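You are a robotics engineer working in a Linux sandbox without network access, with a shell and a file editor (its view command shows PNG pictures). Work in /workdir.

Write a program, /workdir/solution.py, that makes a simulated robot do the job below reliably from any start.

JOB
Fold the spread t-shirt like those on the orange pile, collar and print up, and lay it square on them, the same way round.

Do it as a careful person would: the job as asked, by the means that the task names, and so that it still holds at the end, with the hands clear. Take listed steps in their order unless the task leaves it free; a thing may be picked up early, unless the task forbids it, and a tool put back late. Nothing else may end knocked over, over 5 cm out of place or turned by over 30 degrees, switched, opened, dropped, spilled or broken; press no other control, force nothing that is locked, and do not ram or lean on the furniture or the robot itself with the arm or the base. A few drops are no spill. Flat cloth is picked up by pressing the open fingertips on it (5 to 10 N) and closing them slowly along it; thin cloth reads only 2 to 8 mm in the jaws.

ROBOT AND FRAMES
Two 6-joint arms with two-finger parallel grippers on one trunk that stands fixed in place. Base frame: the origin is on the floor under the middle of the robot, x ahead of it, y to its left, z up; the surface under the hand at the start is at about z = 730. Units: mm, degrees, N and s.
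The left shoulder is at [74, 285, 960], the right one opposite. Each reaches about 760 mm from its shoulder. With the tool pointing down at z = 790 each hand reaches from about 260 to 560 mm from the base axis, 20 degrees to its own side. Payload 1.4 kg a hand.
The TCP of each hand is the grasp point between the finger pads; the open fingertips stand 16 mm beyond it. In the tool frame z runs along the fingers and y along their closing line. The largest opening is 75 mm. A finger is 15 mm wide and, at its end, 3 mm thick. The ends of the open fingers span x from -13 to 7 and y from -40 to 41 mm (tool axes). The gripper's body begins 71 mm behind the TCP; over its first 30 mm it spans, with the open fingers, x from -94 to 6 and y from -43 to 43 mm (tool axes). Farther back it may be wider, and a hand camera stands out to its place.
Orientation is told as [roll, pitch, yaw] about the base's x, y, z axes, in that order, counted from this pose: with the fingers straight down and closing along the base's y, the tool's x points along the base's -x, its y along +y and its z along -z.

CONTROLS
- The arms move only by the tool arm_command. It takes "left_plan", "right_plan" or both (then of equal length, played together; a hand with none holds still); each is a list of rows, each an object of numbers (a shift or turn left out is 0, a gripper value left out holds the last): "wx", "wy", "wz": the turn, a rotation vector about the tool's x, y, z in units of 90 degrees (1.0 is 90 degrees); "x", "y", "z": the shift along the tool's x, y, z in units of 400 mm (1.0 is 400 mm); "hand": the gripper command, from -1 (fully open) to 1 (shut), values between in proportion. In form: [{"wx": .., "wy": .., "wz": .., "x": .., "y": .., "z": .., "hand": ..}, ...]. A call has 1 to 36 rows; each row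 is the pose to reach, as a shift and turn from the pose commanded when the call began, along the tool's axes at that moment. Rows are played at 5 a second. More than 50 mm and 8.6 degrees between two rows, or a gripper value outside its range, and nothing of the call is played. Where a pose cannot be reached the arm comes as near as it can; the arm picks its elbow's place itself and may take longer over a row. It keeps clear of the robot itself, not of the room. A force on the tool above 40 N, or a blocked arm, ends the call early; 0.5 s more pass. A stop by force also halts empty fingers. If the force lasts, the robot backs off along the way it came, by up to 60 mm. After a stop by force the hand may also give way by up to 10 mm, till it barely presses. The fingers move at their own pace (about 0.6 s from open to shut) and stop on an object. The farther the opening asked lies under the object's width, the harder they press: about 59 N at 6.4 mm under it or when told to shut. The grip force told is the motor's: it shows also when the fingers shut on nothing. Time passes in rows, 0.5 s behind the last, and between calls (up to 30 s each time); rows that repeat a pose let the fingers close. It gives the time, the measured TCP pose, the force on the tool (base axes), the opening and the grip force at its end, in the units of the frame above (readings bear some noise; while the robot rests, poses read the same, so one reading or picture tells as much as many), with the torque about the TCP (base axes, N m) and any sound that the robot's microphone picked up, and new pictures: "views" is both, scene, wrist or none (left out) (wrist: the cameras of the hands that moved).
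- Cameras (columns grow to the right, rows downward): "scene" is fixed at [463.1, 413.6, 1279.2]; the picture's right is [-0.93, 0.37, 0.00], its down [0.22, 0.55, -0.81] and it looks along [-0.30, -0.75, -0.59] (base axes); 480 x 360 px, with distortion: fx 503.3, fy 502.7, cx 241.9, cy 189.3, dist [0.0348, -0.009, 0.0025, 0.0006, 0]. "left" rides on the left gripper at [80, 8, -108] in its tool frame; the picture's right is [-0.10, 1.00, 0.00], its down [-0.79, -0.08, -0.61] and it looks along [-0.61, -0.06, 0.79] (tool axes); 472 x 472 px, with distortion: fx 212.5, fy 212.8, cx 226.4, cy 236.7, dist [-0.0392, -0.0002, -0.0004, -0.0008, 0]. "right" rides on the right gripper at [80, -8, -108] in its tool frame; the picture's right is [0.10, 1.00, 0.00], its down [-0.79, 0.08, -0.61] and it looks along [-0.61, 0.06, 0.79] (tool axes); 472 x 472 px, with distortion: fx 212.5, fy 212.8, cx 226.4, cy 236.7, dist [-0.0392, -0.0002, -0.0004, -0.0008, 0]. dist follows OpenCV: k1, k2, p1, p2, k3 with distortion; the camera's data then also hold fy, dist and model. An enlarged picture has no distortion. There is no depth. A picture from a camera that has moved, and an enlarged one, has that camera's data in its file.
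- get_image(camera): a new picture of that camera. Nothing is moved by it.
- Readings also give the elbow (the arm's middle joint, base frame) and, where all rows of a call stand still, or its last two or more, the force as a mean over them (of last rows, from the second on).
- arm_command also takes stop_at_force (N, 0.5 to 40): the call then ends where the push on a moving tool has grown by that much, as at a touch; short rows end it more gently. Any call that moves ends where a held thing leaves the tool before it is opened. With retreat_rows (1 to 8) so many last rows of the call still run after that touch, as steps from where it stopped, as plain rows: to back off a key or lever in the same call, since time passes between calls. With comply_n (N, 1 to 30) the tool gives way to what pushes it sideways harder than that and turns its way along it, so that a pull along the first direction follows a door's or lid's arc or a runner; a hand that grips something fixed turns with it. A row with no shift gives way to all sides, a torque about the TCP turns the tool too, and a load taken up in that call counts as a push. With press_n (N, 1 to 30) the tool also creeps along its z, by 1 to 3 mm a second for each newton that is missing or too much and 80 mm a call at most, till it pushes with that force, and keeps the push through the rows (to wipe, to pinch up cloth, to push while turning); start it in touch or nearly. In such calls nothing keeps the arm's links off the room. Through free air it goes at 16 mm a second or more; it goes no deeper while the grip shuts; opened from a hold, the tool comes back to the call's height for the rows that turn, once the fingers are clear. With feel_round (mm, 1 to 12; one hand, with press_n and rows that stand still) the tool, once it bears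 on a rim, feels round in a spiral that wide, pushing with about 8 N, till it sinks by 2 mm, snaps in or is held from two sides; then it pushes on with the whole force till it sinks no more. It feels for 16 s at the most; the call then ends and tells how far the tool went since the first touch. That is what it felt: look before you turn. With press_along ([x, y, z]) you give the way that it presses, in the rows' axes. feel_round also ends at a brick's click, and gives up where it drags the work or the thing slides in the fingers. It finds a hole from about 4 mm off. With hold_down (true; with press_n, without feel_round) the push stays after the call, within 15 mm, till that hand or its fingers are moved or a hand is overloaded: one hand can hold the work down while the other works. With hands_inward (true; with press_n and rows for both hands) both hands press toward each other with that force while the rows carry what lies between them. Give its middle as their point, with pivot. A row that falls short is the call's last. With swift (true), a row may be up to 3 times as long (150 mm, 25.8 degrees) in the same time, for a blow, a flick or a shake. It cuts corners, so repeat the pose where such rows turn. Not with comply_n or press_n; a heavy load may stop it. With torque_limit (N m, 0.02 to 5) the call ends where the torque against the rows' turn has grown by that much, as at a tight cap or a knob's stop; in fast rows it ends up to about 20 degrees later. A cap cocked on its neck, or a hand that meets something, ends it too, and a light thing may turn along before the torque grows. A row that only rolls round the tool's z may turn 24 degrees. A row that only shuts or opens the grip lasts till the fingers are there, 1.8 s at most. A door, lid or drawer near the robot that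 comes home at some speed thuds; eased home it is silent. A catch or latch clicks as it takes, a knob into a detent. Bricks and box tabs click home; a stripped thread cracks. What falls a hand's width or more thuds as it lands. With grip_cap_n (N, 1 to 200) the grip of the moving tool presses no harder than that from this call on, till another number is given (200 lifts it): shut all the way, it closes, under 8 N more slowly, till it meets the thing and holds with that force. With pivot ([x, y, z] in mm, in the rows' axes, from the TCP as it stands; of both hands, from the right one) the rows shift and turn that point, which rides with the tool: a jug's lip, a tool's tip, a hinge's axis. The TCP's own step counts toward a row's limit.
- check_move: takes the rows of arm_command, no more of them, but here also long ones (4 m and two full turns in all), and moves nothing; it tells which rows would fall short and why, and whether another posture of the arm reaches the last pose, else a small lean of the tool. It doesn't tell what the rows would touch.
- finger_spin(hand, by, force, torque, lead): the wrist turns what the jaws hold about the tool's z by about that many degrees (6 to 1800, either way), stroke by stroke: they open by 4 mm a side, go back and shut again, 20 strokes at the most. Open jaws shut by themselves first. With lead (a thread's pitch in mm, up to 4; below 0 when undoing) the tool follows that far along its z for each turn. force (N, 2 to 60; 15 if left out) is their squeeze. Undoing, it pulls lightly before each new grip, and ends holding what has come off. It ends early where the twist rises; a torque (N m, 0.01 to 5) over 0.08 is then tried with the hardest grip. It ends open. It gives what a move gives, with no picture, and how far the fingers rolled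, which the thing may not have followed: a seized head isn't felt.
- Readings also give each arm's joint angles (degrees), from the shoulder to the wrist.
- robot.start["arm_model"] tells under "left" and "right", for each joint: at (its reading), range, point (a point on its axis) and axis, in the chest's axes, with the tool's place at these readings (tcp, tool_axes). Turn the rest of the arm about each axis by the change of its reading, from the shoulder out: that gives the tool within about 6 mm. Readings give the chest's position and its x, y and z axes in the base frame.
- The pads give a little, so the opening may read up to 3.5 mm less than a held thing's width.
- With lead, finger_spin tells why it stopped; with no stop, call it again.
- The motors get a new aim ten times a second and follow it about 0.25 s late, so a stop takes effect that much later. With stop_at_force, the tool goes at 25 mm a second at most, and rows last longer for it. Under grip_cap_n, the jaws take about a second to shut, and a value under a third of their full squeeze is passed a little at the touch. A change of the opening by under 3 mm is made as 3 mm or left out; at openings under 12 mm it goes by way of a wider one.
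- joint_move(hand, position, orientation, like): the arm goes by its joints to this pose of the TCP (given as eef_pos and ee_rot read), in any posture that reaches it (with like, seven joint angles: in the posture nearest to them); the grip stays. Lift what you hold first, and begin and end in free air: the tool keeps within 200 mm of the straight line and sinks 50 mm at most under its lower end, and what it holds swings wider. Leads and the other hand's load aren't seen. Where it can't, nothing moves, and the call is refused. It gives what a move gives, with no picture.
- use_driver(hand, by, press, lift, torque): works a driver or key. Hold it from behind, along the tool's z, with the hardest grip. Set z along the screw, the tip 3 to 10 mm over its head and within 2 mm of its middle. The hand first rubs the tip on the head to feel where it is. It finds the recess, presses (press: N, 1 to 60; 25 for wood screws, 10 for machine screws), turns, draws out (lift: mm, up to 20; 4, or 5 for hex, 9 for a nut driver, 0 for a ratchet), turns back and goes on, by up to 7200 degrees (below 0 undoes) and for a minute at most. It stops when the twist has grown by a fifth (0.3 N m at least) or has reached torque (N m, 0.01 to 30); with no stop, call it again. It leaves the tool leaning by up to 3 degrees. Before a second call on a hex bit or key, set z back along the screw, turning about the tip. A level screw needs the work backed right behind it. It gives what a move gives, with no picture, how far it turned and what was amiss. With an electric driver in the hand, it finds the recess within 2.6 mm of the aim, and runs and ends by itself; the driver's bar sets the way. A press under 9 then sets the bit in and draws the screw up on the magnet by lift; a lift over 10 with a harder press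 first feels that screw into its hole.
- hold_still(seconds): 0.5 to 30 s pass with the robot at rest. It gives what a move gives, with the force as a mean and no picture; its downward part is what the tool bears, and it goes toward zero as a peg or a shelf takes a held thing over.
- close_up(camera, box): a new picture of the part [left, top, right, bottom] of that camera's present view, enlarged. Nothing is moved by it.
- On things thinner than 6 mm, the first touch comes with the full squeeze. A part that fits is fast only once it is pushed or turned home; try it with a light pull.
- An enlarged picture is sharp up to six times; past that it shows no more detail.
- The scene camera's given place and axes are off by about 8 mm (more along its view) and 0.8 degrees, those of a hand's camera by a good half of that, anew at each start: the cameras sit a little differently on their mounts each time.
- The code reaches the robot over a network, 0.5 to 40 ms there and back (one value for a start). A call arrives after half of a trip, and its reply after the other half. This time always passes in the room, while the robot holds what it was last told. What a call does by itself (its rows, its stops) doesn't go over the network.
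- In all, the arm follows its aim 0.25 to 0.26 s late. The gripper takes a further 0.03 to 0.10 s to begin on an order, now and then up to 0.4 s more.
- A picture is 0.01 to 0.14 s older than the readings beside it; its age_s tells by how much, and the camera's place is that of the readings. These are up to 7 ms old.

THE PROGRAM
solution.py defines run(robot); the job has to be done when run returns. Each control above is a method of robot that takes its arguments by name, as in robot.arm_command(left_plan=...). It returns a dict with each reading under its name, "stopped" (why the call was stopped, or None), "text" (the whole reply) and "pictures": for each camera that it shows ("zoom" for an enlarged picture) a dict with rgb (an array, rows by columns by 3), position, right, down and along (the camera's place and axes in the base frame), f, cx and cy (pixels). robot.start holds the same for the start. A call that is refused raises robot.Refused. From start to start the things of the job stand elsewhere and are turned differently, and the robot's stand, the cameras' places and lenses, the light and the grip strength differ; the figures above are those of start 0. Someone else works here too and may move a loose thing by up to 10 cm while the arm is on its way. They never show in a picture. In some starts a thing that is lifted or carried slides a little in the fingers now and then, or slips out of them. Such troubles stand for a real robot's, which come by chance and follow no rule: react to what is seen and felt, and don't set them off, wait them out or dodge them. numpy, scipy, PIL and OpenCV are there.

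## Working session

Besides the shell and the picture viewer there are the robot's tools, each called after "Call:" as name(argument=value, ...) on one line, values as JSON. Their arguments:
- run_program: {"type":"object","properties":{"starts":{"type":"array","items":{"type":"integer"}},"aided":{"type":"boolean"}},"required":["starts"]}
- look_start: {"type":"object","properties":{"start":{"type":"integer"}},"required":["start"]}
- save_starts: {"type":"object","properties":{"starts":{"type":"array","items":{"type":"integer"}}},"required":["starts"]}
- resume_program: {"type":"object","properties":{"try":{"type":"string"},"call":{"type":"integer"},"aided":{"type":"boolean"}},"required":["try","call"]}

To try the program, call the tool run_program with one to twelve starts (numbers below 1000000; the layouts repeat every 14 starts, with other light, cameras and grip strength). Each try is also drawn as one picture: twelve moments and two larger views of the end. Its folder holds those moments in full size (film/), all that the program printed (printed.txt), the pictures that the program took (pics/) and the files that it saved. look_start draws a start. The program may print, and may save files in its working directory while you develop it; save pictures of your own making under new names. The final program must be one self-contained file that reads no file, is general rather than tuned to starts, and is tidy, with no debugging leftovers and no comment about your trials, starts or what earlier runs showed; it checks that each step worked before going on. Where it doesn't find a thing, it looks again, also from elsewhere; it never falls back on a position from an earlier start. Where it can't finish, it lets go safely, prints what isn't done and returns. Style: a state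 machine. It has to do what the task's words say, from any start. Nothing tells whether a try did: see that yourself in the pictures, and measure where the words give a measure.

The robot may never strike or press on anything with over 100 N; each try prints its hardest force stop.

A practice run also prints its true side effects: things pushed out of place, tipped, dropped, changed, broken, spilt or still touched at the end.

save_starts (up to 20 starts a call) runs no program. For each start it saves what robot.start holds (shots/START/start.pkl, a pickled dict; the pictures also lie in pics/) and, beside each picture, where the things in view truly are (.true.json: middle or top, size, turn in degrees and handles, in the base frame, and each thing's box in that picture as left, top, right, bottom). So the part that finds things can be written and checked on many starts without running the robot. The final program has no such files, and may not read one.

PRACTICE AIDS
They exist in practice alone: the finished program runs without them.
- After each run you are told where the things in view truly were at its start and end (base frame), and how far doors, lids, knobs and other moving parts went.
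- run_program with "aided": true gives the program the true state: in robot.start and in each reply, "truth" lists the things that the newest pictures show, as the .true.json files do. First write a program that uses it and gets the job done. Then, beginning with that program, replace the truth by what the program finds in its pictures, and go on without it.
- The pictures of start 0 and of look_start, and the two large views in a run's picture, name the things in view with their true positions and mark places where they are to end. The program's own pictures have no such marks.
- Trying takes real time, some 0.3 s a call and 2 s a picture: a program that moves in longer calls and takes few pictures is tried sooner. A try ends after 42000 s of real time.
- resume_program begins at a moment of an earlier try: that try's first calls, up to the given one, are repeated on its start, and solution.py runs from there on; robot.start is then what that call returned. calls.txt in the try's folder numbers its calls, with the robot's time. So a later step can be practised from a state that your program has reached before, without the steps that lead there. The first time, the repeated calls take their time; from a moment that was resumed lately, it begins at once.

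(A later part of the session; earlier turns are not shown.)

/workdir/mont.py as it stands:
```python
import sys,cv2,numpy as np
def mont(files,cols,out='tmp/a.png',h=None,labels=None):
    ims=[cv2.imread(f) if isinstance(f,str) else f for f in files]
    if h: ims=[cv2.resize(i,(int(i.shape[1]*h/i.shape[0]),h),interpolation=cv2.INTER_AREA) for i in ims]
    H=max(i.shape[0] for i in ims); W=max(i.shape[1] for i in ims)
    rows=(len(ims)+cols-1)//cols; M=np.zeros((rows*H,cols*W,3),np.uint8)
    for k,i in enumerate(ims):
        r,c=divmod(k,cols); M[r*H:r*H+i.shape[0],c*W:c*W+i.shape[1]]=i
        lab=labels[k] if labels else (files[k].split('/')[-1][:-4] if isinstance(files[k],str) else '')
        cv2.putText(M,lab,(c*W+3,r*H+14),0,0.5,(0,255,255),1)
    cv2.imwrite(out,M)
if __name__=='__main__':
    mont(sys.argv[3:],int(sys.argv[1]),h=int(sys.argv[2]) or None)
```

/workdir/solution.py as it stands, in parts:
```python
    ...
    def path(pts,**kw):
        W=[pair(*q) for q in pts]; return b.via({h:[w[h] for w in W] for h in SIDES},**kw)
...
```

Call:
run_program(starts=[2,7,0,4,12,9], aided=true)

```text
start 2: the program ran to its end; ended at 46 s after 17 calls; force stops 0; side effects: none; picture: runs/005_start2/film.png
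truly, at the start (base frame, mm): orange t-shirt middle [397.0, 90.0, 732.0], its own corners (two of the hem, then the upper outer ends) [[622.0, -29.0, 732.0], [578.0, 269.0, 732.0], [264.0, 303.0, 733.0], [331.0, -152.0, 733.0]], the middle of its top edge [219.0, 64.0, 732.0], 100% lying open; folded orange t-shirt middle [312.0, -321.0, 781.0], turned -90.0 degrees; folded orange t-shirt middle [318.0, -323.0, 760.0], turned -89.0 degrees; folded orange t-shirt middle [312.0, -318.0, 740.0], turned -91.0 degrees
truly, at the end (base frame, mm): orange t-shirt middle [391.0, -83.0, 744.0], its own corners (two of the hem, then the upper outer ends) [[397.0, -43.0, 732.0], [243.0, -116.0, 743.0], [483.0, -143.0, 734.0], [307.0, -109.0, 731.0]], the middle of its top edge [506.0, -146.0, 734.0], 37% lying open; folded orange t-shirt middle [312.0, -321.0, 781.0], turned -90.0 degrees; folded orange t-shirt middle [318.0, -323.0, 760.0], turned -89.0 degrees; folded orange t-shirt middle [312.0, -318.0, 740.0], turned -91.0 degrees
, -7.7, -75.5] cmd [ 260.   251.5 1090. ] F [1.6, -0.8, 1.2] op 0.0 41.4
     r [254.6, -92.4, 1093.6] [-13.8, -14.4, 90.0] cmd [ 260.   -71.5 1090. ] F [2.4, 2.3, 2.3] op 3.7 5.8
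     truth {'centre': [251.0, -61.0, 881.0], 'top_z': 1087.0, 'own_corners': [[369.0, -69.0, 732.0], [171.0, -37.0, 755.0], [230.0, -113.0, 978.0], [247.0, -100.0, 754.0]], 'lies_open': 0.17, 'neck': [275.0, -116.0, 991.0]}
real 635.8362662792206
mid t=38.2 stop= None
     l [377.9, 216.4, 920.6] [-0.2, 0.1, -72.1] cmd [420.  251.5 915. ] F [-3.8, 1.4, -1.5] op 0.0 41.8
     r [409.0, -105.5, 928.9] [-1.8, 0.2, 86.6] cmd [420.  -71.5 915. ] F [-3.8, -2.8, -2.4] op 2.4 53.8
     truth {'centre': [328.0, -79.0, 778.0], 'top_z': 921.0, 'own_corners': [[369.0, -67.0, 732.0], [192.0, -77.0, 740.0], [384.0, -132.0, 813.0], [263.0, -95.0, 731.0]], 'lies_open': 0.25, 'neck': [416.0, -133.0, 821.0]}
laid t=40.6 stop= None
     l [518.7, 249.2, 773.2] [0.2, -0.8, -72.4] cmd [560.  251.5 762. ] F [-4.5, 1.3, 1.0] op 0.0 41.5
     r [552.9, -106.4, 790.8] [-14.5, -6.4, 87.7] cmd [560.  -71.5 762. ] F [0.0, -0.3, 0.9] op 2.3 54.4
     truth {'centre': [387.0, -83.0, 747.0], 'top_z': 783.0, 'own_corners': [[393.0, -43.0, 732.0], [240.0, -115.0, 744.0], [479.0, -141.0, 734.0], [302.0, -109.0, 731.0]], 'lies_open': 0.35, 'neck': [502.0, -145.0, 734.0]}
open t=42.1 stop= None
     l [523.4, 248.6, 774.9] [0.8, -1.1, -72.7] cmd [560.  251.5 762. ] F [-4.7, 0.7, 1.3] op 45.4 0.1
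     r [559.5, -103.8, 788.8] [-16.2, -7.1, 88.2] cmd [560.  -71.5 762. ] F [-0.7, -0.3, 1.8] op 44.5 0.1
     truth {'centre': [391.0, -83.0, 744.0], 'top_z': 772.0, 'own_corners': [[397.0, -43.0, 732.0], [243.0, -116.0, 743.0], [483.0, -143.0, 734.0], [307.0, -109.0, 731.0]], 'lies_open': 0.37, 'neck': [506.0, -146.0, 734.0]}
up t=43.2 stop= None
     l [524.8, 248.3, 835.6] [0.4, -0.9, -72.6] cmd [560.  251.5 842. ] F [-0.3, -0.4, -0.2] op 45.4 0.0
     r [556.7, -106.4, 842.9] [-15.3, -6.6, 88.3] cmd [560.  -71.5 842. ] F [0.4, -0.5, -1.5] op 44.5 0.0
look t=46.4 stop= None
     l [338.3, 111.1, 1019.2] [-1.4, -9.3, 14.4] cmd [ 340.  170. 1020.] F [-0.4, 1.0, -1.7] op 75.0 0.0
     r [337.4, -192.7, 1028.3] [0.7, -13.2, 0.2] cmd [ 340. -170. 1020.] F [2.9, 1.4, 1.8] op 74.5 0.1
     truth {'centre': [391.0, -83.0, 744.0], 'top_z': 772.0, 'own_corners': [[397.0, -43.0, 732.0], [243.0, -116.0, 743.0], [483.0, -143.0, 734.0], [307.0, -109.0, 731.0]], 'lies_open': 0.37, 'neck': [506.0, -146.0, 734.0]}
real 794.588300704956

start 7: the program ran to its end; ended at 59 s after 17 calls; force stops 0; side effects: none; picture: runs/005_start7/film.png
truly, at the start (base frame, mm): orange t-shirt middle [429.0, 78.0, 732.0], its own corners (two of the hem, then the upper outer ends) [[627.0, -81.0, 732.0], [641.0, 219.0, 732.0], [338.0, 312.0, 733.0], [318.0, -148.0, 733.0]], the middle of its top edge [249.0, 86.0, 732.0], 100% lying open; folded orange t-shirt middle [312.0, -371.0, 781.0], turned -90.0 degrees; folded orange t-shirt middle [318.0, -373.0, 760.0], turned -89.0 degrees; folded orange t-shirt middle [312.0, -368.0, 740.0], turned -91.0 degrees
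truly, at the end (base frame, mm): orange t-shirt middle [462.0, 102.0, 735.0], its own corners (two of the hem, then the upper outer ends) [[368.0, 318.0, 732.0], [512.0, 278.0, 736.0], [515.0, -45.0, 738.0], [320.0, 52.0, 731.0]], the middle of its top edge [446.0, -71.0, 732.0], 80% lying open; folded orange t-shirt middle [312.0, -371.0, 781.0], turned -90.0 degrees; folded orange t-shirt middle [318.0, -373.0, 760.0], turned -89.0 degrees; folded orange t-shirt middle [312.0, -368.0, 740.0], turned -91.0 degrees
   l [256.3, 222.7, 1097.4] [23.4, -6.7, -88.1] cmd [ 260.   251.5 1090. ] F [0.6, 0.3, 1.6] op 3.6 13.9
     r [266.9, -64.1, 1096.9] [-12.4, -14.2, 92.8] cmd [ 260.   -71.5 1090. ] F [2.5, 1.9, 3.5] op 3.2 14.0
     truth {'centre': [254.0, 92.0, 962.0], 'top_z': 1105.0, 'own_corners': [[189.0, 251.0, 880.0], [248.0, 250.0, 1033.0], [240.0, -57.0, 1039.0], [281.0, 45.0, 738.0]], 'lies_open': 0.18, 'neck': [263.0, -64.0, 950.0]}
real 1012.2563905715942
mid t=50.4 stop= None
     l [407.3, 241.5, 921.4] [-0.3, 0.6, -84.4] cmd [420.  251.5 915. ] F [-3.0, 1.2, -2.1] op 3.6 13.9
     r [412.7, -73.9, 924.1] [0.0, 0.6, 89.2] cmd [420.  -71.5 915. ] F [-4.8, -3.4, -3.0] op 3.2 13.7
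     truth {'centre': [384.0, 96.0, 808.0], 'top_z': 921.0, 'own_corners': [[369.0, 303.0, 732.0], [395.0, 275.0, 859.0], [392.0, -52.0, 847.0], [317.0, 51.0, 731.0]], 'lies_open': 0.37, 'neck': [415.0, -67.0, 766.0]}
laid t=52.8 stop= None
     l [553.8, 250.1, 773.7] [1.3, -0.1, -84.8] cmd [560.  251.5 762. ] F [-5.2, 0.4, 0.4] op 3.6 13.6
     r [555.0, -67.6, 782.0] [-12.7, -6.5, 90.4] cmd [560.  -71.5 762. ] F [0.6, -0.3, 0.5] op 3.2 13.9
     truth {'centre': [459.0, 102.0, 739.0], 'top_z': 786.0, 'own_corners': [[368.0, 318.0, 732.0], [513.0, 282.0, 736.0], [512.0, -46.0, 738.0], [320.0, 52.0, 731.0]], 'lies_open': 0.75, 'neck': [444.0, -71.0, 732.0]}
open t=54.5 stop= None
     l [553.0, 249.8, 773.4] [1.2, 0.0, -84.8] cmd [560.  251.5 762. ] F [-0.7, 0.1, 0.3] op 45.4 0.1
     r [560.4, -64.8, 780.0] [-14.2, -7.3, 90.7] cmd [560.  -71.5 762. ] F [0.6, 0.2, 1.2] op 44.6 0.0
     truth {'centre': [462.0, 102.0, 735.0], 'top_z': 753.0, 'own_corners': [[368.0, 318.0, 732.0], [512.0, 278.0, 736.0], [515.0, -45.0, 738.0], [320.0, 52.0, 731.0]], 'lies_open': 0.8, 'neck': [446.0, -71.0, 732.0]}
up t=55.7 stop= None
     l [554.0, 250.5, 831.3] [0.1, 0.2, -84.8] cmd [560.  251.5 842. ] F [-0.2, 0.7, 0.1] op 45.4 0.0
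     r [559.5, -66.2, 831.3] [-13.3, -6.8, 90.6] cmd [560.  -71.5 842. ] F [-0.1, 0.7, -0.8] op 44.6 0.1
look t=58.9 stop= None
     l [346.0, 152.2, 1025.0] [-0.9, -10.5, 3.4] cmd [ 340.  170. 1020.] F [2.4, -0.7, 1.5] op 74.9 0.0
     r [346.8, -166.2, 1025.0] [0.4, -10.8, 1.9] cmd [ 340. -170. 1020.] F [2.8, 1.1, 1.6] op 74.5 0.0
     truth {'centre': [462.0, 102.0, 735.0], 'top_z': 753.0, 'own_corners': [[368.0, 318.0, 732.0], [512.0, 278.0, 736.0], [515.0, -45.0, 738.0], [320.0, 52.0, 731.0]], 'lies_open': 0.8, 'neck': [446.0, -71.0, 732.0]}
real 1180.5386395454407

start 0: the program ran to its end; ended at 33 s after 17 calls; force stops 0; side effects: none; picture: runs/005_start0/film.png
truly, at the start (base frame, mm): orange t-shirt middle [420.0, -46.0, 732.0], its own corners (two of the hem, then the upper outer ends) [[610.0, -215.0, 732.0], [639.0, 84.0, 733.0], [342.0, 193.0, 733.0], [297.0, -265.0, 733.0]], the middle of its top edge [241.0, -28.0, 732.0], 100% lying open; folded orange t-shirt middle [312.0, -521.0, 781.0], turned -90.0 degrees; folded orange t-shirt middle [318.0, -523.0, 760.0], turned -89.0 degrees; folded orange t-shirt middle [312.0, -518.0, 740.0], turned -91.0 degrees
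truly, at the end (base frame, mm): orange t-shirt middle [451.0, 38.0, 737.0], its own corners (two of the hem, then the upper outer ends) [[663.0, 24.0, 734.0], [542.0, 199.0, 733.0], [257.0, 144.0, 732.0], [569.0, -129.0, 731.0]], the middle of its top edge [340.0, -58.0, 732.0], 73% lying open
 732.0]}
real 305.87153935432434
mid t=27.6 stop= None
     l [525.8, 123.0, 761.1] [-10.8, 1.7, -124.4] cmd [420.  251.5 915. ] F [-3.6, 1.7, 1.5] op 0.0 44.8
     r [313.6, -26.2, 770.5] [5.0, 10.5, 22.9] cmd [420.  -71.5 915. ] F [-0.2, 0.0, 1.1] op 0.0 45.3
     truth {'centre': [466.0, 33.0, 737.0], 'top_z': 770.0, 'own_corners': [[634.0, -75.0, 732.0], [609.0, 145.0, 734.0], [277.0, 174.0, 731.0], [566.0, -131.0, 731.0]], 'lies_open': 0.69, 'neck': [341.0, -46.0, 732.0]}
laid t=28.4 stop= None
     l [512.6, 130.6, 741.8] [-15.0, 1.4, -124.5] cmd [560.  251.5 762. ] F [1.4, -0.4, -0.2] op 0.0 45.5
     r [314.7, -35.9, 753.9] [5.8, 9.9, 23.4] cmd [560.  -71.5 762. ] F [-0.1, 0.5, 1.6] op 0.0 44.4
     truth {'centre': [466.0, 33.0, 737.0], 'top_z': 770.0, 'own_corners': [[634.0, -75.0, 732.0], [609.0, 145.0, 734.0], [277.0, 174.0, 732.0], [566.0, -131.0, 731.0]], 'lies_open': 0.69, 'neck': [342.0, -47.0, 732.0]}
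open t=29.7 stop= None
     l [526.0, 124.0, 753.6] [-11.1, 2.1, -124.4] cmd [560.  251.5 762. ] F [4.1, -2.8, 0.8] op 45.4 0.3
     r [314.4, -34.4, 753.3] [6.7, 9.9, 23.6] cmd [560.  -71.5 762. ] F [0.9, 1.7, 5.4] op 45.1 0.0
     truth {'centre': [464.0, 31.0, 737.0], 'top_z': 769.0, 'own_corners': [[644.0, -60.0, 732.0], [597.0, 154.0, 734.0], [267.0, 152.0, 732.0], [567.0, -131.0, 731.0]], 'lies_open': 0.69, 'neck': [343.0, -52.0, 732.0]}
up t=30.6 stop= None
     l [531.9, 121.2, 761.4] [-9.6, 2.6, -124.4] cmd [560.  251.5 842. ] F [3.2, -1.5, 2.3] op 45.4 0.3
     r [318.0, -45.7, 757.4] [5.6, 11.1, 23.1] cmd [560.  -71.5 842. ] F [-1.7, -1.0, -1.3] op 45.1 0.0
look t=32.6 stop= stopped in row 6 (left hand): the arm was blocked (forearm on the other arm); the commanded pose is now the measured one
     l [463.0, 138.2, 837.1] [-5.1, 4.4, -93.6] cmd [ 340.  170. 1020.] F [-5.7, 2.9, -0.3] op 75.0 0.0
     r [287.2, -11.4, 836.6] [-4.2, 14.6, -7.2] cmd [ 340. -170. 1020.] F [-0.9, -0.3, 0.2] op 75.0 0.1
     truth {'centre': [451.0, 38.0, 737.0], 'top_z': 770.0, 'own_corners': [[663.0, 24.0, 734.0], [542.0, 199.0, 733.0], [257.0, 144.0, 732.0], [569.0, -129.0, 731.0]], 'lies_open': 0.73, 'neck': [340.0, -58.0, 732.0]}
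time_s: 32.6
left_eef_pos: [463.0, 138.2, 837.1]
left_ee_rot: [-5.1, 4.4, -93.6]
left_force: [-5.7, 2.9, -0.3]
left_wrist_torque: [-0.04, -0.02, 0.02]
left_opening: 75.0
left_grip_force: 0.0
left_joint angles: [27.9, 52.5, 0.0, 62.3, 71.7, 91.9, -65.4]
left_elbow: [262.9, 193.1, 1121.0]
left hand ou
real 428.22444462776184

start 4: the program ran to its end; ended at 32 s after 17 calls; force stops 0; side effects: none; picture: runs/005_start4/film.png
truly, at the start (base frame, mm): orange t-shirt middle [416.0, -57.0, 732.0], its own corners (two of the hem, then the upper outer ends) [[636.0, -185.0, 732.0], [604.0, 115.0, 733.0], [291.0, 162.0, 733.0], [340.0, -296.0, 733.0]], the middle of its top edge [237.0, -76.0, 732.0], 100% lying open; folded orange t-shirt middle [312.0, -471.0, 781.0], turned -90.0 degrees; folded orange t-shirt middle [318.0, -473.0, 760.0], turned -89.0 degrees; folded orange t-shirt middle [312.0, -468.0, 740.0], turned -91.0 degrees
truly, at the end (base frame, mm): orange t-shirt middle [428.0, 20.0, 735.0], its own corners (two of the hem, then the upper outer ends) [[644.0, -72.0, 732.0], [590.0, 167.0, 732.0], [278.0, 195.0, 731.0], [409.0, -200.0, 733.0]], the middle of its top edge [264.0, -26.0, 740.0], 85% lying open
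[595.0, 158.0, 732.0], [276.0, 194.0, 731.0], [409.0, -200.0, 733.0]], 'lies_open': 0.83, 'neck': [265.0, -28.0, 737.0]}
time_s: 25.6
left_eef_pos: [512.2, 138.6, 813.4]
left_ee_rot: [1.5, -1.5, -132.6]
left_force: [-4.4, 2.0, 0.9]
left_wrist_torque: [-0.01, 0.06, 0.06]
left_opening: 0.0
left_grip_force: 42.9
left_joint angles: [24.0, 49.5, 0.0, 72.1, 57.5, 88.1, -108.6]
left_elbow: [262.0, 209.8, 1131.9]
right_eef_po
real 267.53855061531067
mid t=26.9 stop= None
     l [540.4, 119.3, 754.9] [-10.2, 2.1, -135.1] cmd [420.  251.5 910. ] F [-2.9, 2.4, 0.6] op 0.0 43.0
     r [273.7, -22.9, 775.6] [2.3, 13.8, 13.9] cmd [420.  -71.5 910. ] F [0.5, 0.0, 1.4] op 0.0 42.9
     truth {'centre': [428.0, 19.0, 735.0], 'top_z': 759.0, 'own_corners': [[642.0, -72.0, 733.0], [595.0, 158.0, 732.0], [276.0, 194.0, 731.0], [409.0, -200.0, 733.0]], 'lies_open': 0.83, 'neck': [265.0, -28.0, 737.0]}
laid t=27.8 stop= None
     l [542.8, 119.3, 756.6] [-10.0, 2.6, -135.0] cmd [560.  251.5 762. ] F [-2.5, 1.4, 1.3] op 0.0 42.9
     r [270.5, -35.3, 759.8] [2.8, 14.2, 14.5] cmd [560.  -71.5 762. ] F [-0.1, 0.6, 0.9] op 0.0 43.3
     truth {'centre': [428.0, 19.0, 735.0], 'top_z': 758.0, 'own_corners': [[642.0, -72.0, 733.0], [595.0, 158.0, 732.0], [276.0, 194.0, 731.0], [409.0, -200.0, 733.0]], 'lies_open': 0.83, 'neck': [265.0, -28.0, 737.0]}
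open t=29.1 stop= None
     l [541.1, 120.2, 758.3] [-10.5, 2.5, -135.1] cmd [560.  251.5 762. ] F [-1.0, 0.7, 1.4] op 45.1 0.1
     r [271.2, -34.9, 758.0] [3.0, 13.9, 14.7] cmd [560.  -71.5 762. ] F [1.1, 0.4, 1.3] op 45.1 0.0
     truth {'centre': [428.0, 19.0, 735.0], 'top_z': 763.0, 'own_corners': [[644.0, -71.0, 733.0], [597.0, 160.0, 732.0], [276.0, 194.0, 731.0], [409.0, -200.0, 733.0]], 'lies_open': 0.84, 'neck': [263.0, -23.0, 738.0]}
up t=29.9 stop= None
     l [537.4, 122.1, 754.8] [-11.6, 2.3, -135.2] cmd [560.  251.5 842. ] F [0.5, -0.1, -0.3] op 45.1 0.1
     r [273.4, -42.7, 765.0] [2.3, 15.3, 14.1] cmd [560.  -71.5 842. ] F [-0.7, -0.2, -0.9] op 45.1 0.2
look t=32.2 stop= None
     l [412.4, 166.2, 897.0] [-1.3, 5.1, -74.6] cmd [ 340.  170. 1020.] F [4.3, -1.7, 0.6] op 74.9 0.1
     r [243.2, 63.6, 923.8] [-12.8, 10.8, -43.6] cmd [ 340. -170. 1020.] F [-0.1, -1.4, -1.9] op 74.9 0.1
     truth {'centre': [428.0, 20.0, 735.0], 'top_z': 758.0, 'own_corners': [[644.0, -72.0, 732.0], [590.0, 167.0, 732.0], [278.0, 195.0, 731.0], [409.0, -200.0, 733.0]], 'lies_open': 0.85, 'neck': [264.0, -26.0, 740.0]}
real 384.59687876701355

start 12: the program ran to its end; ended at 33 s after 17 calls; force stops 0; side effects: none; picture: runs/005_start12/film.png
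truly, at the start (base frame, mm): orange t-shirt middle [428.0, 1.0, 732.0], its own corners (two of the hem, then the upper outer ends) [[590.0, -195.0, 732.0], [664.0, 97.0, 732.0], [387.0, 249.0, 733.0], [274.0, -197.0, 733.0]], the middle of its top edge [254.0, 45.0, 732.0], 100% lying open; folded orange t-shirt middle [312.0, -421.0, 781.0], turned -90.0 degrees; folded orange t-shirt middle [318.0, -423.0, 760.0], turned -89.0 degrees; folded orange t-shirt middle [312.0, -418.0, 740.0], turned -91.0 degrees
truly, at the end (base frame, mm): orange t-shirt middle [453.0, 17.0, 736.0], its own corners (two of the hem, then the upper outer ends) [[639.0, -115.0, 732.0], [619.0, 186.0, 732.0], [288.0, 171.0, 732.0], [368.0, -167.0, 732.0]], the middle of its top edge [344.0, -46.0, 741.0], 81% lying open; folded orange t-shirt middle [312.0, -421.0, 781.0], turned -90.0 degrees; folded orange t-shirt middle [312.0, -418.0, 740.0], turned -91.0 degrees; folded orange t-shirt middle [318.0, -423.0, 760.0], turned -89.0 degrees
 [485.0, 138.6, 831.9] [0.4, -1.9, -116.9] cmd [ 230.   251.5 1090. ] F [5.1, -2.1, 0.7] op 0.0 41.2
     r [319.6, 0.2, 816.3] [-0.6, 1.9, 26.7] cmd [ 230.   -71.5 1090. ] F [-0.7, 0.8, -2.5] op 0.0 40.9
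     truth {'centre': [453.0, 17.0, 736.0], 'top_z': 762.0, 'own_corners': [[639.0, -115.0, 732.0], [619.0, 186.0, 732.0], [288.0, 171.0, 732.0], [369.0, -166.0, 732.0]], 'lies_open': 0.81, 'neck': [347.0, -50.0, 744.0]}
real 260.5234999656677
mid t=27.4 stop= None
     l [515.5, 128.2, 781.0] [-10.5, 1.8, -115.4] cmd [420.  251.5 910. ] F [-4.8, 3.1, 0.3] op 0.0 40.8
     r [336.2, -55.2, 772.5] [3.9, 9.1, 27.6] cmd [420.  -71.5 910. ] F [0.0, -0.3, 1.3] op 0.0 41.2
     truth {'centre': [453.0, 17.0, 736.0], 'top_z': 762.0, 'own_corners': [[639.0, -115.0, 732.0], [619.0, 186.0, 732.0], [288.0, 171.0, 732.0], [369.0, -166.0, 732.0]], 'lies_open': 0.81, 'neck': [347.0, -50.0, 744.0]}
laid t=28.3 stop= None
     l [520.9, 126.2, 774.9] [-9.9, 2.1, -115.4] cmd [560.  251.5 762. ] F [-5.5, 2.5, 1.1] op 0.0 40.8
     r [339.7, -65.5, 754.8] [4.4, 8.9, 28.1] cmd [560.  -71.5 762. ] F [0.2, 0.0, 1.4] op 0.0 40.8
     truth {'centre': [453.0, 17.0, 736.0], 'top_z': 761.0, 'own_corners': [[639.0, -115.0, 732.0], [619.0, 186.0, 732.0], [288.0, 171.0, 732.0], [369.0, -166.0, 732.0]], 'lies_open': 0.81, 'neck': [346.0, -49.0, 742.0]}
open t=30.1 stop= None
     l [518.6, 128.0, 770.7] [-10.6, 2.1, -115.3] cmd [560.  251.5 762. ] F [-0.1, -0.1, -0.8] op 45.2 0.1
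     r [340.2, -65.6, 751.6] [4.5, 8.4, 28.4] cmd [560.  -71.5 762. ] F [0.8, 1.0, 1.4] op 44.7 0.1
     truth {'centre': [453.0, 18.0, 736.0], 'top_z': 761.0, 'own_corners': [[639.0, -115.0, 732.0], [619.0, 186.0, 732.0], [288.0, 171.0, 732.0], [368.0, -166.0, 732.0]], 'lies_open': 0.81, 'neck': [343.0, -41.0, 736.0]}
up t=30.8 stop= None
     l [518.7, 128.0, 770.8] [-10.6, 2.1, -115.3] cmd [560.  251.5 842. ] F [0.9, -0.4, 0.1] op 45.2 0.0
     r [341.2, -73.5, 758.0] [4.3, 9.9, 28.0] cmd [560.  -71.5 842. ] F [-0.8, 0.4, -0.9] op 44.7 0.1
look t=32.5 stop= None
     l [438.2, 130.2, 858.5] [-5.1, 4.7, -79.2] cmd [ 340.  170. 1020.] F [5.1, -2.2, 0.1] op 75.1 0.0
     r [299.4, -25.7, 861.8] [-4.9, 11.7, -8.1] cmd [ 340. -170. 1020.] F [0.1, -1.3, -1.0] op 74.8 0.0
     truth {'centre': [453.0, 17.0, 736.0], 'top_z': 761.0, 'own_corners': [[639.0, -115.0, 732.0], [619.0, 186.0, 732.0], [288.0, 171.0, 732.0], [368.0, -167.0, 732.0]], 'lies_open': 0.81, 'neck': [344.0, -46.0, 741.0]}
real 381.07959365844727

start 9: the program ran to its end; ended at 42 s after 17 calls; force stops 0; side effects: none; picture: runs/005_start9/film.png
truly, at the start (base frame, mm): orange t-shirt middle [432.0, -45.0, 732.0], its own corners (two of the hem, then the upper outer ends) [[616.0, -221.0, 732.0], [655.0, 78.0, 733.0], [362.0, 197.0, 733.0], [302.0, -260.0, 733.0]], the middle of its top edge [254.0, -21.0, 732.0], 100% lying open; folded orange t-shirt middle [312.0, -471.0, 781.0], turned -90.0 degrees; folded orange t-shirt middle [318.0, -473.0, 760.0], turned -89.0 degrees; folded orange t-shirt middle [312.0, -468.0, 740.0], turned -91.0 degrees
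truly, at the end (base frame, mm): orange t-shirt middle [469.0, 40.0, 736.0], its own corners (two of the hem, then the upper outer ends) [[657.0, -61.0, 732.0], [572.0, 229.0, 732.0], [284.0, 177.0, 731.0], [565.0, -139.0, 731.0]], the middle of its top edge [343.0, -42.0, 732.0], 80% lying open; folded orange t-shirt middle [312.0, -471.0, 781.0], turned -90.0 degrees; folded orange t-shirt middle [318.0, -473.0, 760.0], turned -89.0 degrees; folded orange t-shirt middle [312.0, -468.0, 740.0], turned -91.0 degrees
41.9, 1093.0] [22.0, -7.8, -69.0] cmd [ 230.   251.5 1090. ] F [1.6, -2.1, 2.7] op 0.0 41.9
     r [253.0, -99.4, 1097.5] [-16.6, -16.8, 92.1] cmd [ 230.   -71.5 1090. ] F [1.5, 1.3, 3.1] op 0.0 42.3
     truth {'centre': [469.0, 40.0, 736.0], 'top_z': 760.0, 'own_corners': [[657.0, -61.0, 732.0], [572.0, 229.0, 732.0], [284.0, 177.0, 731.0], [565.0, -139.0, 731.0]], 'lies_open': 0.8, 'neck': [343.0, -42.0, 732.0]}
real 336.9208896160126
mid t=33.9 stop= None
     l [397.7, 218.0, 903.8] [-3.2, 0.7, -66.6] cmd [420.  251.5 910. ] F [-4.7, 0.2, -1.8] op 0.0 41.8
     r [444.2, -116.6, 924.9] [-3.5, 0.7, 86.9] cmd [420.  -71.5 910. ] F [-5.6, -2.6, -1.6] op 0.0 42.7
     truth {'centre': [469.0, 40.0, 736.0], 'top_z': 760.0, 'own_corners': [[657.0, -61.0, 732.0], [572.0, 229.0, 732.0], [284.0, 177.0, 731.0], [565.0, -139.0, 731.0]], 'lies_open': 0.8, 'neck': [343.0, -42.0, 732.0]}
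laid t=36.3 stop= None
     l [528.8, 265.2, 754.0] [-2.2, -0.4, -66.6] cmd [560.  251.5 762. ] F [-5.9, 0.5, -0.1] op 0.0 41.6
     r [593.0, -122.5, 799.3] [-16.6, -5.2, 88.0] cmd [560.  -71.5 762. ] F [-0.1, 0.3, 1.2] op 0.0 43.0
     truth {'centre': [469.0, 40.0, 736.0], 'top_z': 760.0, 'own_corners': [[657.0, -61.0, 732.0], [572.0, 229.0, 732.0], [284.0, 177.0, 731.0], [565.0, -139.0, 731.0]], 'lies_open': 0.8, 'neck': [343.0, -42.0, 732.0]}
open t=37.6 stop= None
     l [530.2, 265.7, 755.8] [-2.2, -0.5, -66.8] cmd [560.  251.5 762. ] F [-4.1, 0.3, 0.8] op 45.0 0.0
     r [599.5, -120.2, 799.1] [-18.0, -5.8, 88.4] cmd [560.  -71.5 762. ] F [1.6, 0.6, 1.4] op 44.7 0.0
     truth {'centre': [469.0, 40.0, 736.0], 'top_z': 760.0, 'own_corners': [[657.0, -61.0, 732.0], [572.0, 229.0, 732.0], [284.0, 177.0, 731.0], [565.0, -139.0, 731.0]], 'lies_open': 0.8, 'neck': [343.0, -42.0, 732.0]}
up t=38.8 stop= None
     l [533.3, 266.6, 811.3] [-3.1, 0.1, -66.7] cmd [560.  251.5 842. ] F [0.6, -1.1, -1.2] op 45.0 0.0
     r [594.1, -122.7, 844.8] [-16.6, -5.2, 88.3] cmd [560.  -71.5 842. ] F [-0.2, 0.4, -0.9] op 44.7 0.2
look t=42.0 stop= None
     l [371.5, 111.8, 1007.6] [0.4, -5.4, 21.0] cmd [ 340.  170. 1020.] F [0.1, -0.6, -0.9] op 74.9 0.1
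     r [366.3, -203.6, 1030.5] [-0.3, -14.0, -0.5] cmd [ 340. -170. 1020.] F [3.3, 2.9, 2.2] op 74.6 0.0
     truth {'centre': [469.0, 40.0, 736.0], 'top_z': 760.0, 'own_corners': [[657.0, -61.0, 732.0], [572.0, 229.0, 732.0], [284.0, 177.0, 731.0], [565.0, -139.0, 731.0]], 'lies_open': 0.8, 'neck': [343.0, -42.0, 732.0]}
real 365.78885316848755
```

```bash
cd /workdir
for s in 2 7 0 4 12 9; do echo == $s; grep -E "^(variant|yaw now|UNREACH|press t|spin t)" -A2 runs/005_start$s/printed.txt | grep -vE "^--|truth|real" | head -9 | cut -c1-130; done; for s in 2 7; do grep -E "^(press|shut|lift|hang) t" -A2 runs/005_start$s/printed.txt | tail -n +4 | cut -c1-130 | grep -v "^--"; done
```

```text
== 2
variant 75 0
above t=3.5 stop= None
     l [355.9, 88.3, 838.6] [-0.8, -0.2, -83.9] cmd [360.6  84.8 835. ] F [-2.6, 3.2, -1.0] op 75.0 0.0
press t=6.7 stop= None
     l [364.1, 80.8, 747.4] [0.1, -1.2, -84.4] cmd [360.6  84.8 745. ] F [-0.1, 0.4, 7.4] op 75.0 0.0
     r [329.5, -328.4, 996.3] [-0.7, -9.3, -0.4] cmd [ 330. -330. 1000.] F [-1.4, 0.8, -1.2] op 75.0 0.1
spin t=10.4 stop= None
     l [427.0, 46.0, 748.3] [-1.0, 0.0, -6.1] cmd [430.  50. 745.] F [-6.5, 3.1, 6.2] op 75.0 0.1
     r [329.6, -328.2, 996.7] [-0.7, -9.4, -0.4] cmd [ 330. -330. 1000.] F [-0.3, 0.4, -0.9] op 75.0 0.2
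== 7
variant 50 0
above t=3.1 stop= None
     l [386.1, 86.4, 838.5] [-0.6, 0.9, -82.1] cmd [392.2  79.3 835. ] F [-3.5, 3.4, -0.6] op 74.9 0.1
press t=6.4 stop= None
     l [397.3, 77.0, 748.8] [1.0, -0.5, -84.1] cmd [392.2  79.3 745. ] F [-0.3, 0.0, 6.8] op 74.9 0.1
     r [328.8, -330.0, 990.9] [-0.3, -8.5, -0.3] cmd [ 330. -330. 1000.] F [0.3, 0.4, -1.6] op 74.9 0.1
spin t=10.3 stop= None
     l [434.0, 49.0, 748.1] [-0.4, -1.2, 5.5] cmd [430.  50. 745.] F [-4.1, 2.6, 6.9] op 74.9 0.1
     r [329.0, -330.1, 991.4] [-0.3, -8.6, -0.3] cmd [ 330. -330. 1000.] F [-0.3, -0.3, -1.4] op 74.9 0.0
== 0
variant 35 0
above t=2.5 stop= None
     l [323.0, 329.2, 996.7] [0.4, -8.3, 1.0] cmd [ 330.  330. 1000.] F [-2.1, -0.9, -2.3] op 75.0 0.0
press t=5.8 stop= None
     l [323.4, 329.1, 997.0] [0.2, -8.4, 0.4] cmd [ 330.  330. 1000.] F [-1.0, -1.3, -1.8] op 75.0 0.0
     r [388.9, -38.0, 749.4] [1.2, -0.4, -14.6] cmd [383.6 -42.2 745. ] F [-0.7, -0.9, 7.1] op 75.0 0.0
spin t=9.7 stop= None
     l [323.5, 329.1, 997.5] [0.2, -8.5, 0.4] cmd [ 330.  330. 1000.] F [-1.6, 0.1, -1.9] op 75.0 0.1
     r [428.1, 42.1, 750.9] [0.5, -7.1, 78.0] cmd [430.  50. 745.] F [0.7, 0.3, 7.8] op 75.0 0.0
== 4
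variant 50 1
above t=2.1 stop= None
     l [324.6, 329.6, 998.0] [0.6, -8.8, 2.3] cmd [ 330.  330. 1000.] F [-2.1, 0.5, -0.5] op 74.9 0.1
press t=5.4 stop= None
     l [325.5, 331.1, 998.7] [0.3, -9.0, 0.7] cmd [ 330.  330. 1000.] F [-2.0, -0.8, -1.6] op 74.9 0.0
     r [384.9, -57.2, 749.8] [1.4, -0.5, -14.7] cmd [379.3 -60.3 745. ] F [-0.9, -1.5, 7.6] op 74.9 0.0
spin t=9.4 stop= None
     l [325.9, 331.2, 998.9] [0.3, -9.1, 0.7] cmd [ 330.  330. 1000.] F [-3.5, 0.1, -1.5] op 74.9 0.2
     r [430.6, 37.9, 747.7] [-0.1, -6.6, 67.3] cmd [430.  50. 745.] F [4.4, 2.8, 9.0] op 74.9 0.0
== 12
variant 35 1
above t=3.1 stop= None
     l [388.0, 17.6, 839.7] [0.0, 0.6, -82.4] cmd [392.4  10.3 835. ] F [-3.7, 3.0, -0.7] op 75.1 0.0
press t=6.5 stop= None
     l [396.3, 9.0, 749.8] [0.8, -0.5, -84.4] cmd [392.4  10.3 745. ] F [-1.8, 2.0, 6.0] op 75.1 0.0
     r [335.0, -330.4, 997.9] [-0.3, -9.8, -0.4] cmd [ 330. -330. 1000.] F [2.3, -0.8, 0.9] op 75.1 0.1
spin t=10.2 stop= None
     l [431.8, 37.9, 749.3] [-2.1, 0.3, 16.2] cmd [430.  50. 745.] F [3.5, -3.6, 9.3] op 74.8 0.1
     r [334.8, -330.5, 997.8] [-0.3, -9.8, -0.4] cmd [ 330. -330. 1000.] F [2.0, 0.7, 2.0] op 75.1 0.1
== 9
variant 25 1
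above t=2.1 stop= None
     l [322.7, 329.2, 995.6] [0.5, -8.1, 2.1] cmd [ 330.  330. 1000.] F [-2.2, 0.0, -1.5] op 74.9 0.1
press t=5.4 stop= None
     l [324.2, 330.7, 996.5] [0.2, -8.5, 0.6] cmd [ 330.  330. 1000.] F [-1.5, -1.5, -2.3] op 74.9 0.1
     r [401.9, -36.0, 748.8] [1.4, -0.4, -14.9] cmd [395.6 -39.9 745. ] F [-0.5, -0.9, 6.8] op 74.9 0.1
spin t=9.2 stop= None
     l [324.7, 330.8, 996.6] [0.2, -8.6, 0.6] cmd [ 330.  330. 1000.] F [-1.6, -0.1, -2.2] op 74.9 0.1
     r [433.2, 40.9, 749.7] [-0.1, -7.3, 79.2] cmd [430.  50. 745.] F [4.5, 2.1, 9.5] op 74.9 0.0
press t=21.6 stop= None
     l [519.0, 196.2, 762.8] [2.5, -0.4, -134.2] cmd [536.3 207.7 745. ] F [1.2, -1.1, 1.0] op 75.0 0.0
     r [264.7, 36.0, 752.7] [-0.3, 5.9, 26.0] cmd [252.5  53.6 745. ] F [0.3, 0.0, 1.8] op 75.0 0.1
shut t=29.6 stop= None
     l [524.4, 196.6, 744.1] [3.0, 0.9, -134.2] cmd [536.3 207.7 745. ] F [-3.3, 0.0, 8.0] op 0.0 41.9
     r [262.1, 36.8, 749.9] [0.2, 6.3, 26.0] cmd [252.5  53.6 745. ] F [1.2, -0.3, 8.7] op 3.9 6.5
lift t=30.7 stop= None
     l [513.0, 200.2, 759.5] [0.7, -0.3, -134.2] cmd [536.3 207.7 800. ] F [1.8, -0.1, -1.2] op 0.0 41.3
     r [258.6, 30.6, 769.7] [-0.4, 7.4, 25.9] cmd [252.5  53.6 800. ] F [1.2, 0.6, -1.9] op 3.9 6.3
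hang t=35.6 stop= None
     l [236.1, 161.0, 1094.2] [22.8, -7.7, -75.5] cmd [ 260.   251.5 1090. ] F [1.6, -0.8, 1.2] op 0.0 41.4
     r [254.6, -92.4, 1093.6] [-13.8, -14.4, 90.0] cmd [ 260.   -71.5 1090. ] F [2.4, 2.3, 2.3] op 3.7 5.8
press t=21.4 stop= None
     l [490.2, 232.9, 748.2] [1.8, -0.3, -130.8] cmd [490.  242.4 745. ] F [0.0, -0.2, 3.0] op 50.0 0.1
     r [263.6, 22.2, 749.3] [-0.4, -1.4, 43.4] cmd [257.8  17.9 745. ] F [-0.8, -1.2, 7.6] op 50.0 0.0
shut t=42.3 stop= None
     l [495.2, 235.8, 746.0] [2.0, 1.6, -130.8] cmd [490.  242.4 745. ] F [-1.6, -0.8, 9.6] op 3.6 14.1
     r [265.5, 21.2, 749.3] [-1.0, -1.5, 44.0] cmd [257.8  17.9 745. ] F [-1.2, -0.8, 9.2] op 3.2 14.2
lift t=43.5 stop= None
     l [481.3, 237.9, 767.7] [-0.3, -0.2, -130.8] cmd [490.  242.4 800. ] F [0.3, 0.2, -1.7] op 3.6 13.3
     r [259.9, 13.8, 772.6] [-0.9, 0.2, 44.0] cmd [257.8  17.9 800. ] F [-0.9, -0.6, -1.4] op 3.2 13.6
hang t=47.8 stop= None
     l [256.3, 222.7, 1097.4] [23.4, -6.7, -88.1] cmd [ 260.   251.5 1090. ] F [0.6, 0.3, 1.6] op 3.6 13.9
     r [266.9, -64.1, 1096.9] [-12.4, -14.2, 92.8] cmd [ 260.   -71.5 1090. ] F [2.5, 1.9, 3.5] op 3.2 14.0
```

```bash
cd /workdir; B=runs/005_start7/pics; ls $B | grep png | tr '\n' ' '; python3 mont.py 5 330 $B/009_left.png $B/010_left.png $B/011_left.png $B/012_scene.png $B/013_scene.png $B/009_right.png $B/010_right.png $B/011_right.png $B/012_right.png $B/014_scene.png $B/014_left.png $B/014_right.png $B/017_left.png $B/017_right.png $B/017_scene.png
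```

```text
000_left.png 000_right.png 000_scene.png 005_left.png 008_left.png 008_right.png 008_scene.png 012_left.png 012_right.png 013_left.png 013_right.png 013_scene.png 014_left.png 014_right.png 014_scene.png 015_left.png 015_right.png 015_scene.png 016_left.png 016_right.png 016_scene.png 017_left.png 017_right.png 017_scene.png 018_left.png 018_right.png 020_left.png 020_right.png 020_scene.png [ WARN:0@0.010] global loadsave.cpp:275 findDecoder imread_('runs/005_start7/pics/009_left.png'): can't open/read file: check file path/integrity
[ WARN:0@0.011] global loadsave.cpp:275 findDecoder imread_('runs/005_start7/pics/010_left.png'): can't open/read file: check file path/integrity
[ WARN:0@0.011] global loadsave.cpp:275 findDecoder imread_('runs/005_start7/pics/011_left.png'): can't open/read file: check file path/integrity
[ WARN:0@0.011] global loadsave.cpp:275 findDecoder imread_('runs/005_start7/pics/012_scene.png'): can't open/read file: check file path/integrity
[ WARN:0@0.019] global loadsave.cpp:275 findDecoder imread_('runs/005_start7/pics/009_right.png'): can't open/read file: check file path/integrity
[ WARN:0@0.019] global loadsave.cpp:275 findDecoder imread_('runs/005_start7/pics/010_right.png'): can't open/read file: check file path/integrity
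[ WARN:0@0.019] global loadsave.cpp:275 findDecoder imread_('runs/005_start7/pics/011_right.png'): can't open/read file: check file path/integrity
Traceback (most recent call last):
  File "/workdir/mont.py", line 13, in <module>
    mont(sys.argv[3:],int(sys.argv[1]),h=int(sys.argv[2]) or None)
    ~~~~^^^^^^^^^^^^^^^^^^^^^^^^^^^^^^^^^^^^^^^^^^^^^^^^^^^^^^^^^^
  File "/workdir/mont.py", line 4, in mont
    if h: ims=[cv2.resize(i,(int(i.shape[1]*h/i.shape[0]),h),interpolation=cv2.INTER_AREA) for i in ims]
                                 ^^^^^^^
AttributeError: 'NoneType' object has no attribute 'shape'
```

View /workdir/tmp/a.png

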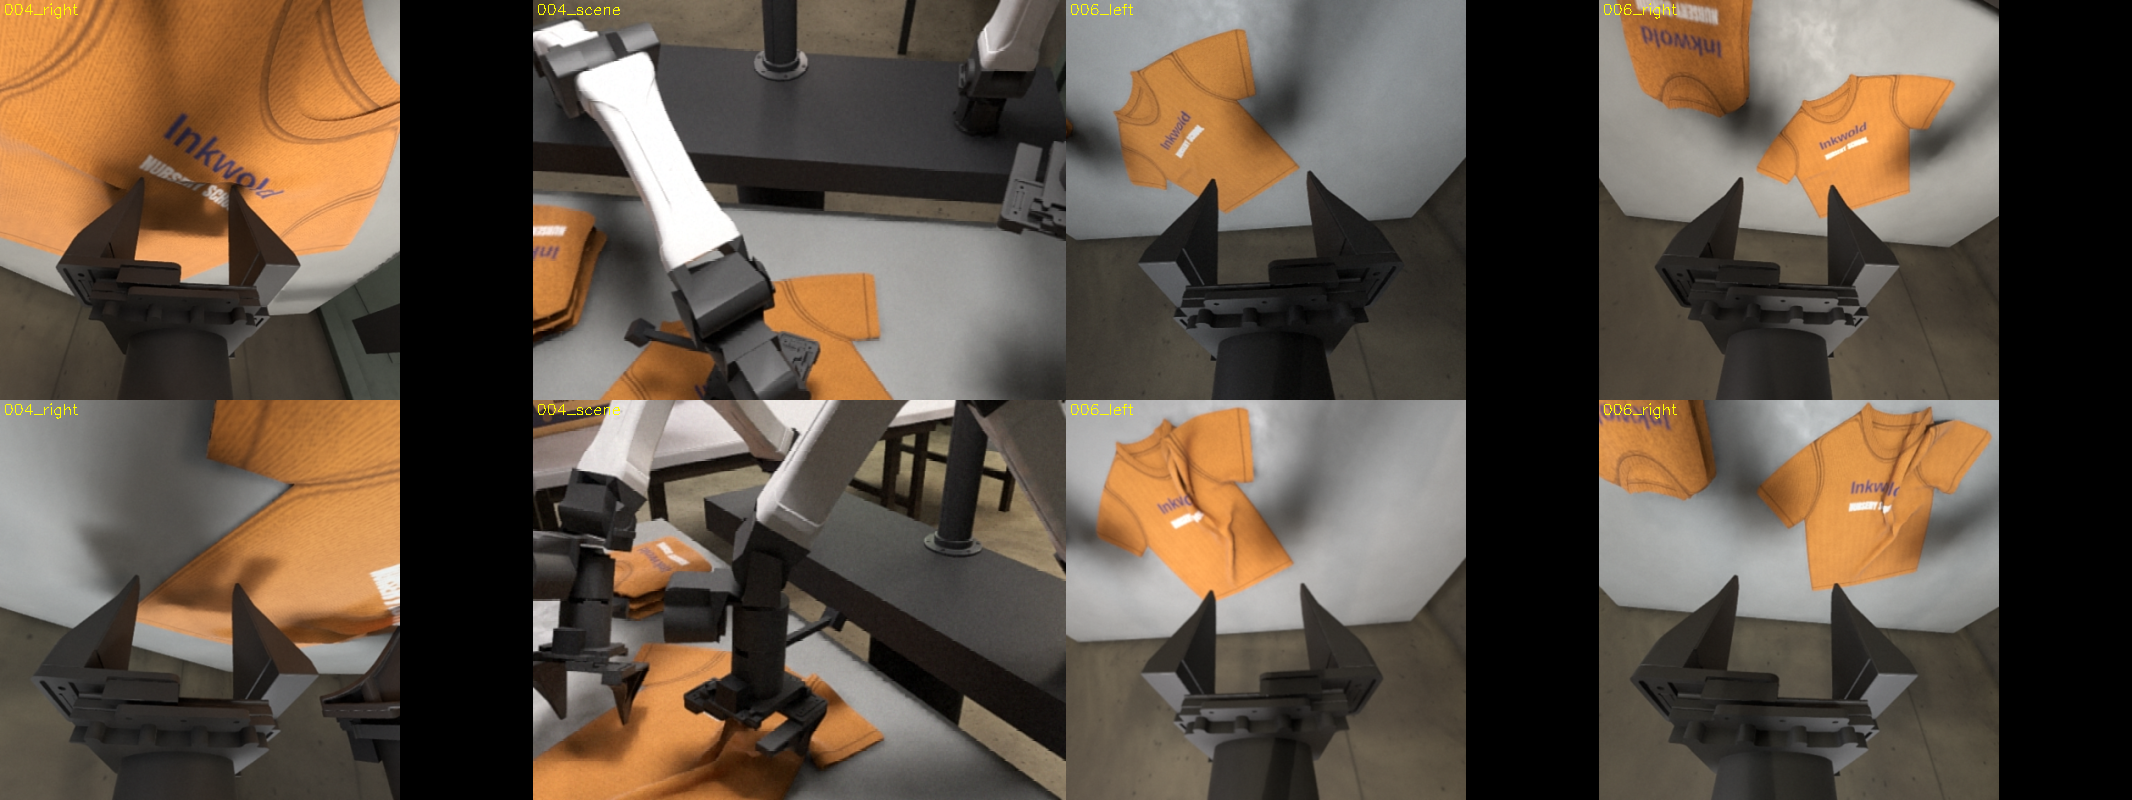

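```bash
cd /workdir; cat > mont.py <<'EOF'
import sys,cv2,numpy as np,os
def mont(files,cols,out='tmp/a.png',h=None,labels=None):
    if os.path.exists(out): os.remove(out)
    ims=[cv2.imread(f) if isinstance(f,str) else f for f in files]
    if h:
        o=[]
        for i in ims:
            k=h/max(i.shape[:2]); o.append(cv2.resize(i,None,fx=k,fy=k,interpolation=cv2.INTER_AREA))
        ims=o
    H=max(i.shape[0] for i in ims); W=max(i.shape[1] for i in ims)
    rows=(len(ims)+cols-1)//cols; M=np.zeros((rows*H,cols*W,3),np.uint8)
    for k,i in enumerate(ims):
        r,c=divmod(k,cols); M[r*H:r*H+i.shape[0],c*W:c*W+i.shape[1]]=i
        lab=labels[k] if labels else (files[k].split('/')[1].split('_')[-1]+' '+files[k].split('/')[-1][:-4] if isinstance(files[k],str) else '')
        cv2.putText(M,lab,(c*W+3,r*H+14),0,0.45,(0,255,255),1)
    cv2.imwrite(out,M)
if __name__=='__main__':
    mont(sys.argv[3:],int(sys.argv[1]),h=int(sys.argv[2]) or None)
EOF
B=runs/005_start7/pics; python3 mont.py 5 300 $B/008_left.png $B/013_left.png $B/013_right.png $B/014_scene.png $B/015_scene.png $B/016_scene.png $B/017_scene.png $B/017_left.png $B/020_left.png $B/020_right.png runs/005_start{2,0,4,12,9}/pics/005_[lr]*.png runs/005_start{2,0,4,12,9}/pics/008_left.png; grep -h "yaw now" runs/005_start{2,7,0,4,12,9}/printed.txt
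```

```text
yaw now 28.497852947886898
yaw now 44.03334629058073
yaw now 3.8616074096750737
yaw now 9.462322208025617
yaw now 6.266936907909243
yaw now 18.526329574010006[ WARN:0@0.111] global loadsave.cpp:275 findDecoder imread_('runs/005_start2/pics/008_left.png'): can't open/read file: check file path/integrity
[ WARN:0@0.129] global loadsave.cpp:275 findDecoder imread_('runs/005_start12/pics/008_left.png'): can't open/read file: check file path/integrity
Traceback (most recent call last):
  File "/workdir/mont.py", line 18, in <module>
    mont(sys.argv[3:],int(sys.argv[1]),h=int(sys.argv[2]) or None)
    ~~~~^^^^^^^^^^^^^^^^^^^^^^^^^^^^^^^^^^^^^^^^^^^^^^^^^^^^^^^^^^
  File "/workdir/mont.py", line 8, in mont
    k=h/max(i.shape[:2]); o.append(cv2.resize(i,None,fx=k,fy=k,interpolation=cv2.INTER_AREA))
            ^^^^^^^
AttributeError: 'NoneType' object has no attribute 'shape'
```

View /workdir/tmp/a.png

```text
The path /workdir/tmp/a.png does not exist. Please provide a valid path.
```

```bash
cd /workdir; sed -i 's/    ims=\[cv2.imread(f) if/    files=[f for f in files if not isinstance(f,str) or os.path.exists(f)]\n    ims=[cv2.imread(f) if/' mont.py
B=runs/005_start7/pics; python3 mont.py 5 300 $B/008_left.png $B/013_left.png $B/013_right.png $B/014_scene.png $B/015_scene.png $B/016_scene.png $B/017_scene.png $B/017_left.png $B/020_left.png $B/020_right.png runs/005_start{2,0,4,12,9}/pics/00[45]_[lr]*.png runs/005_start{2,0,4,12,9}/pics/00[78]_left.png
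```

```text
(no output)
```

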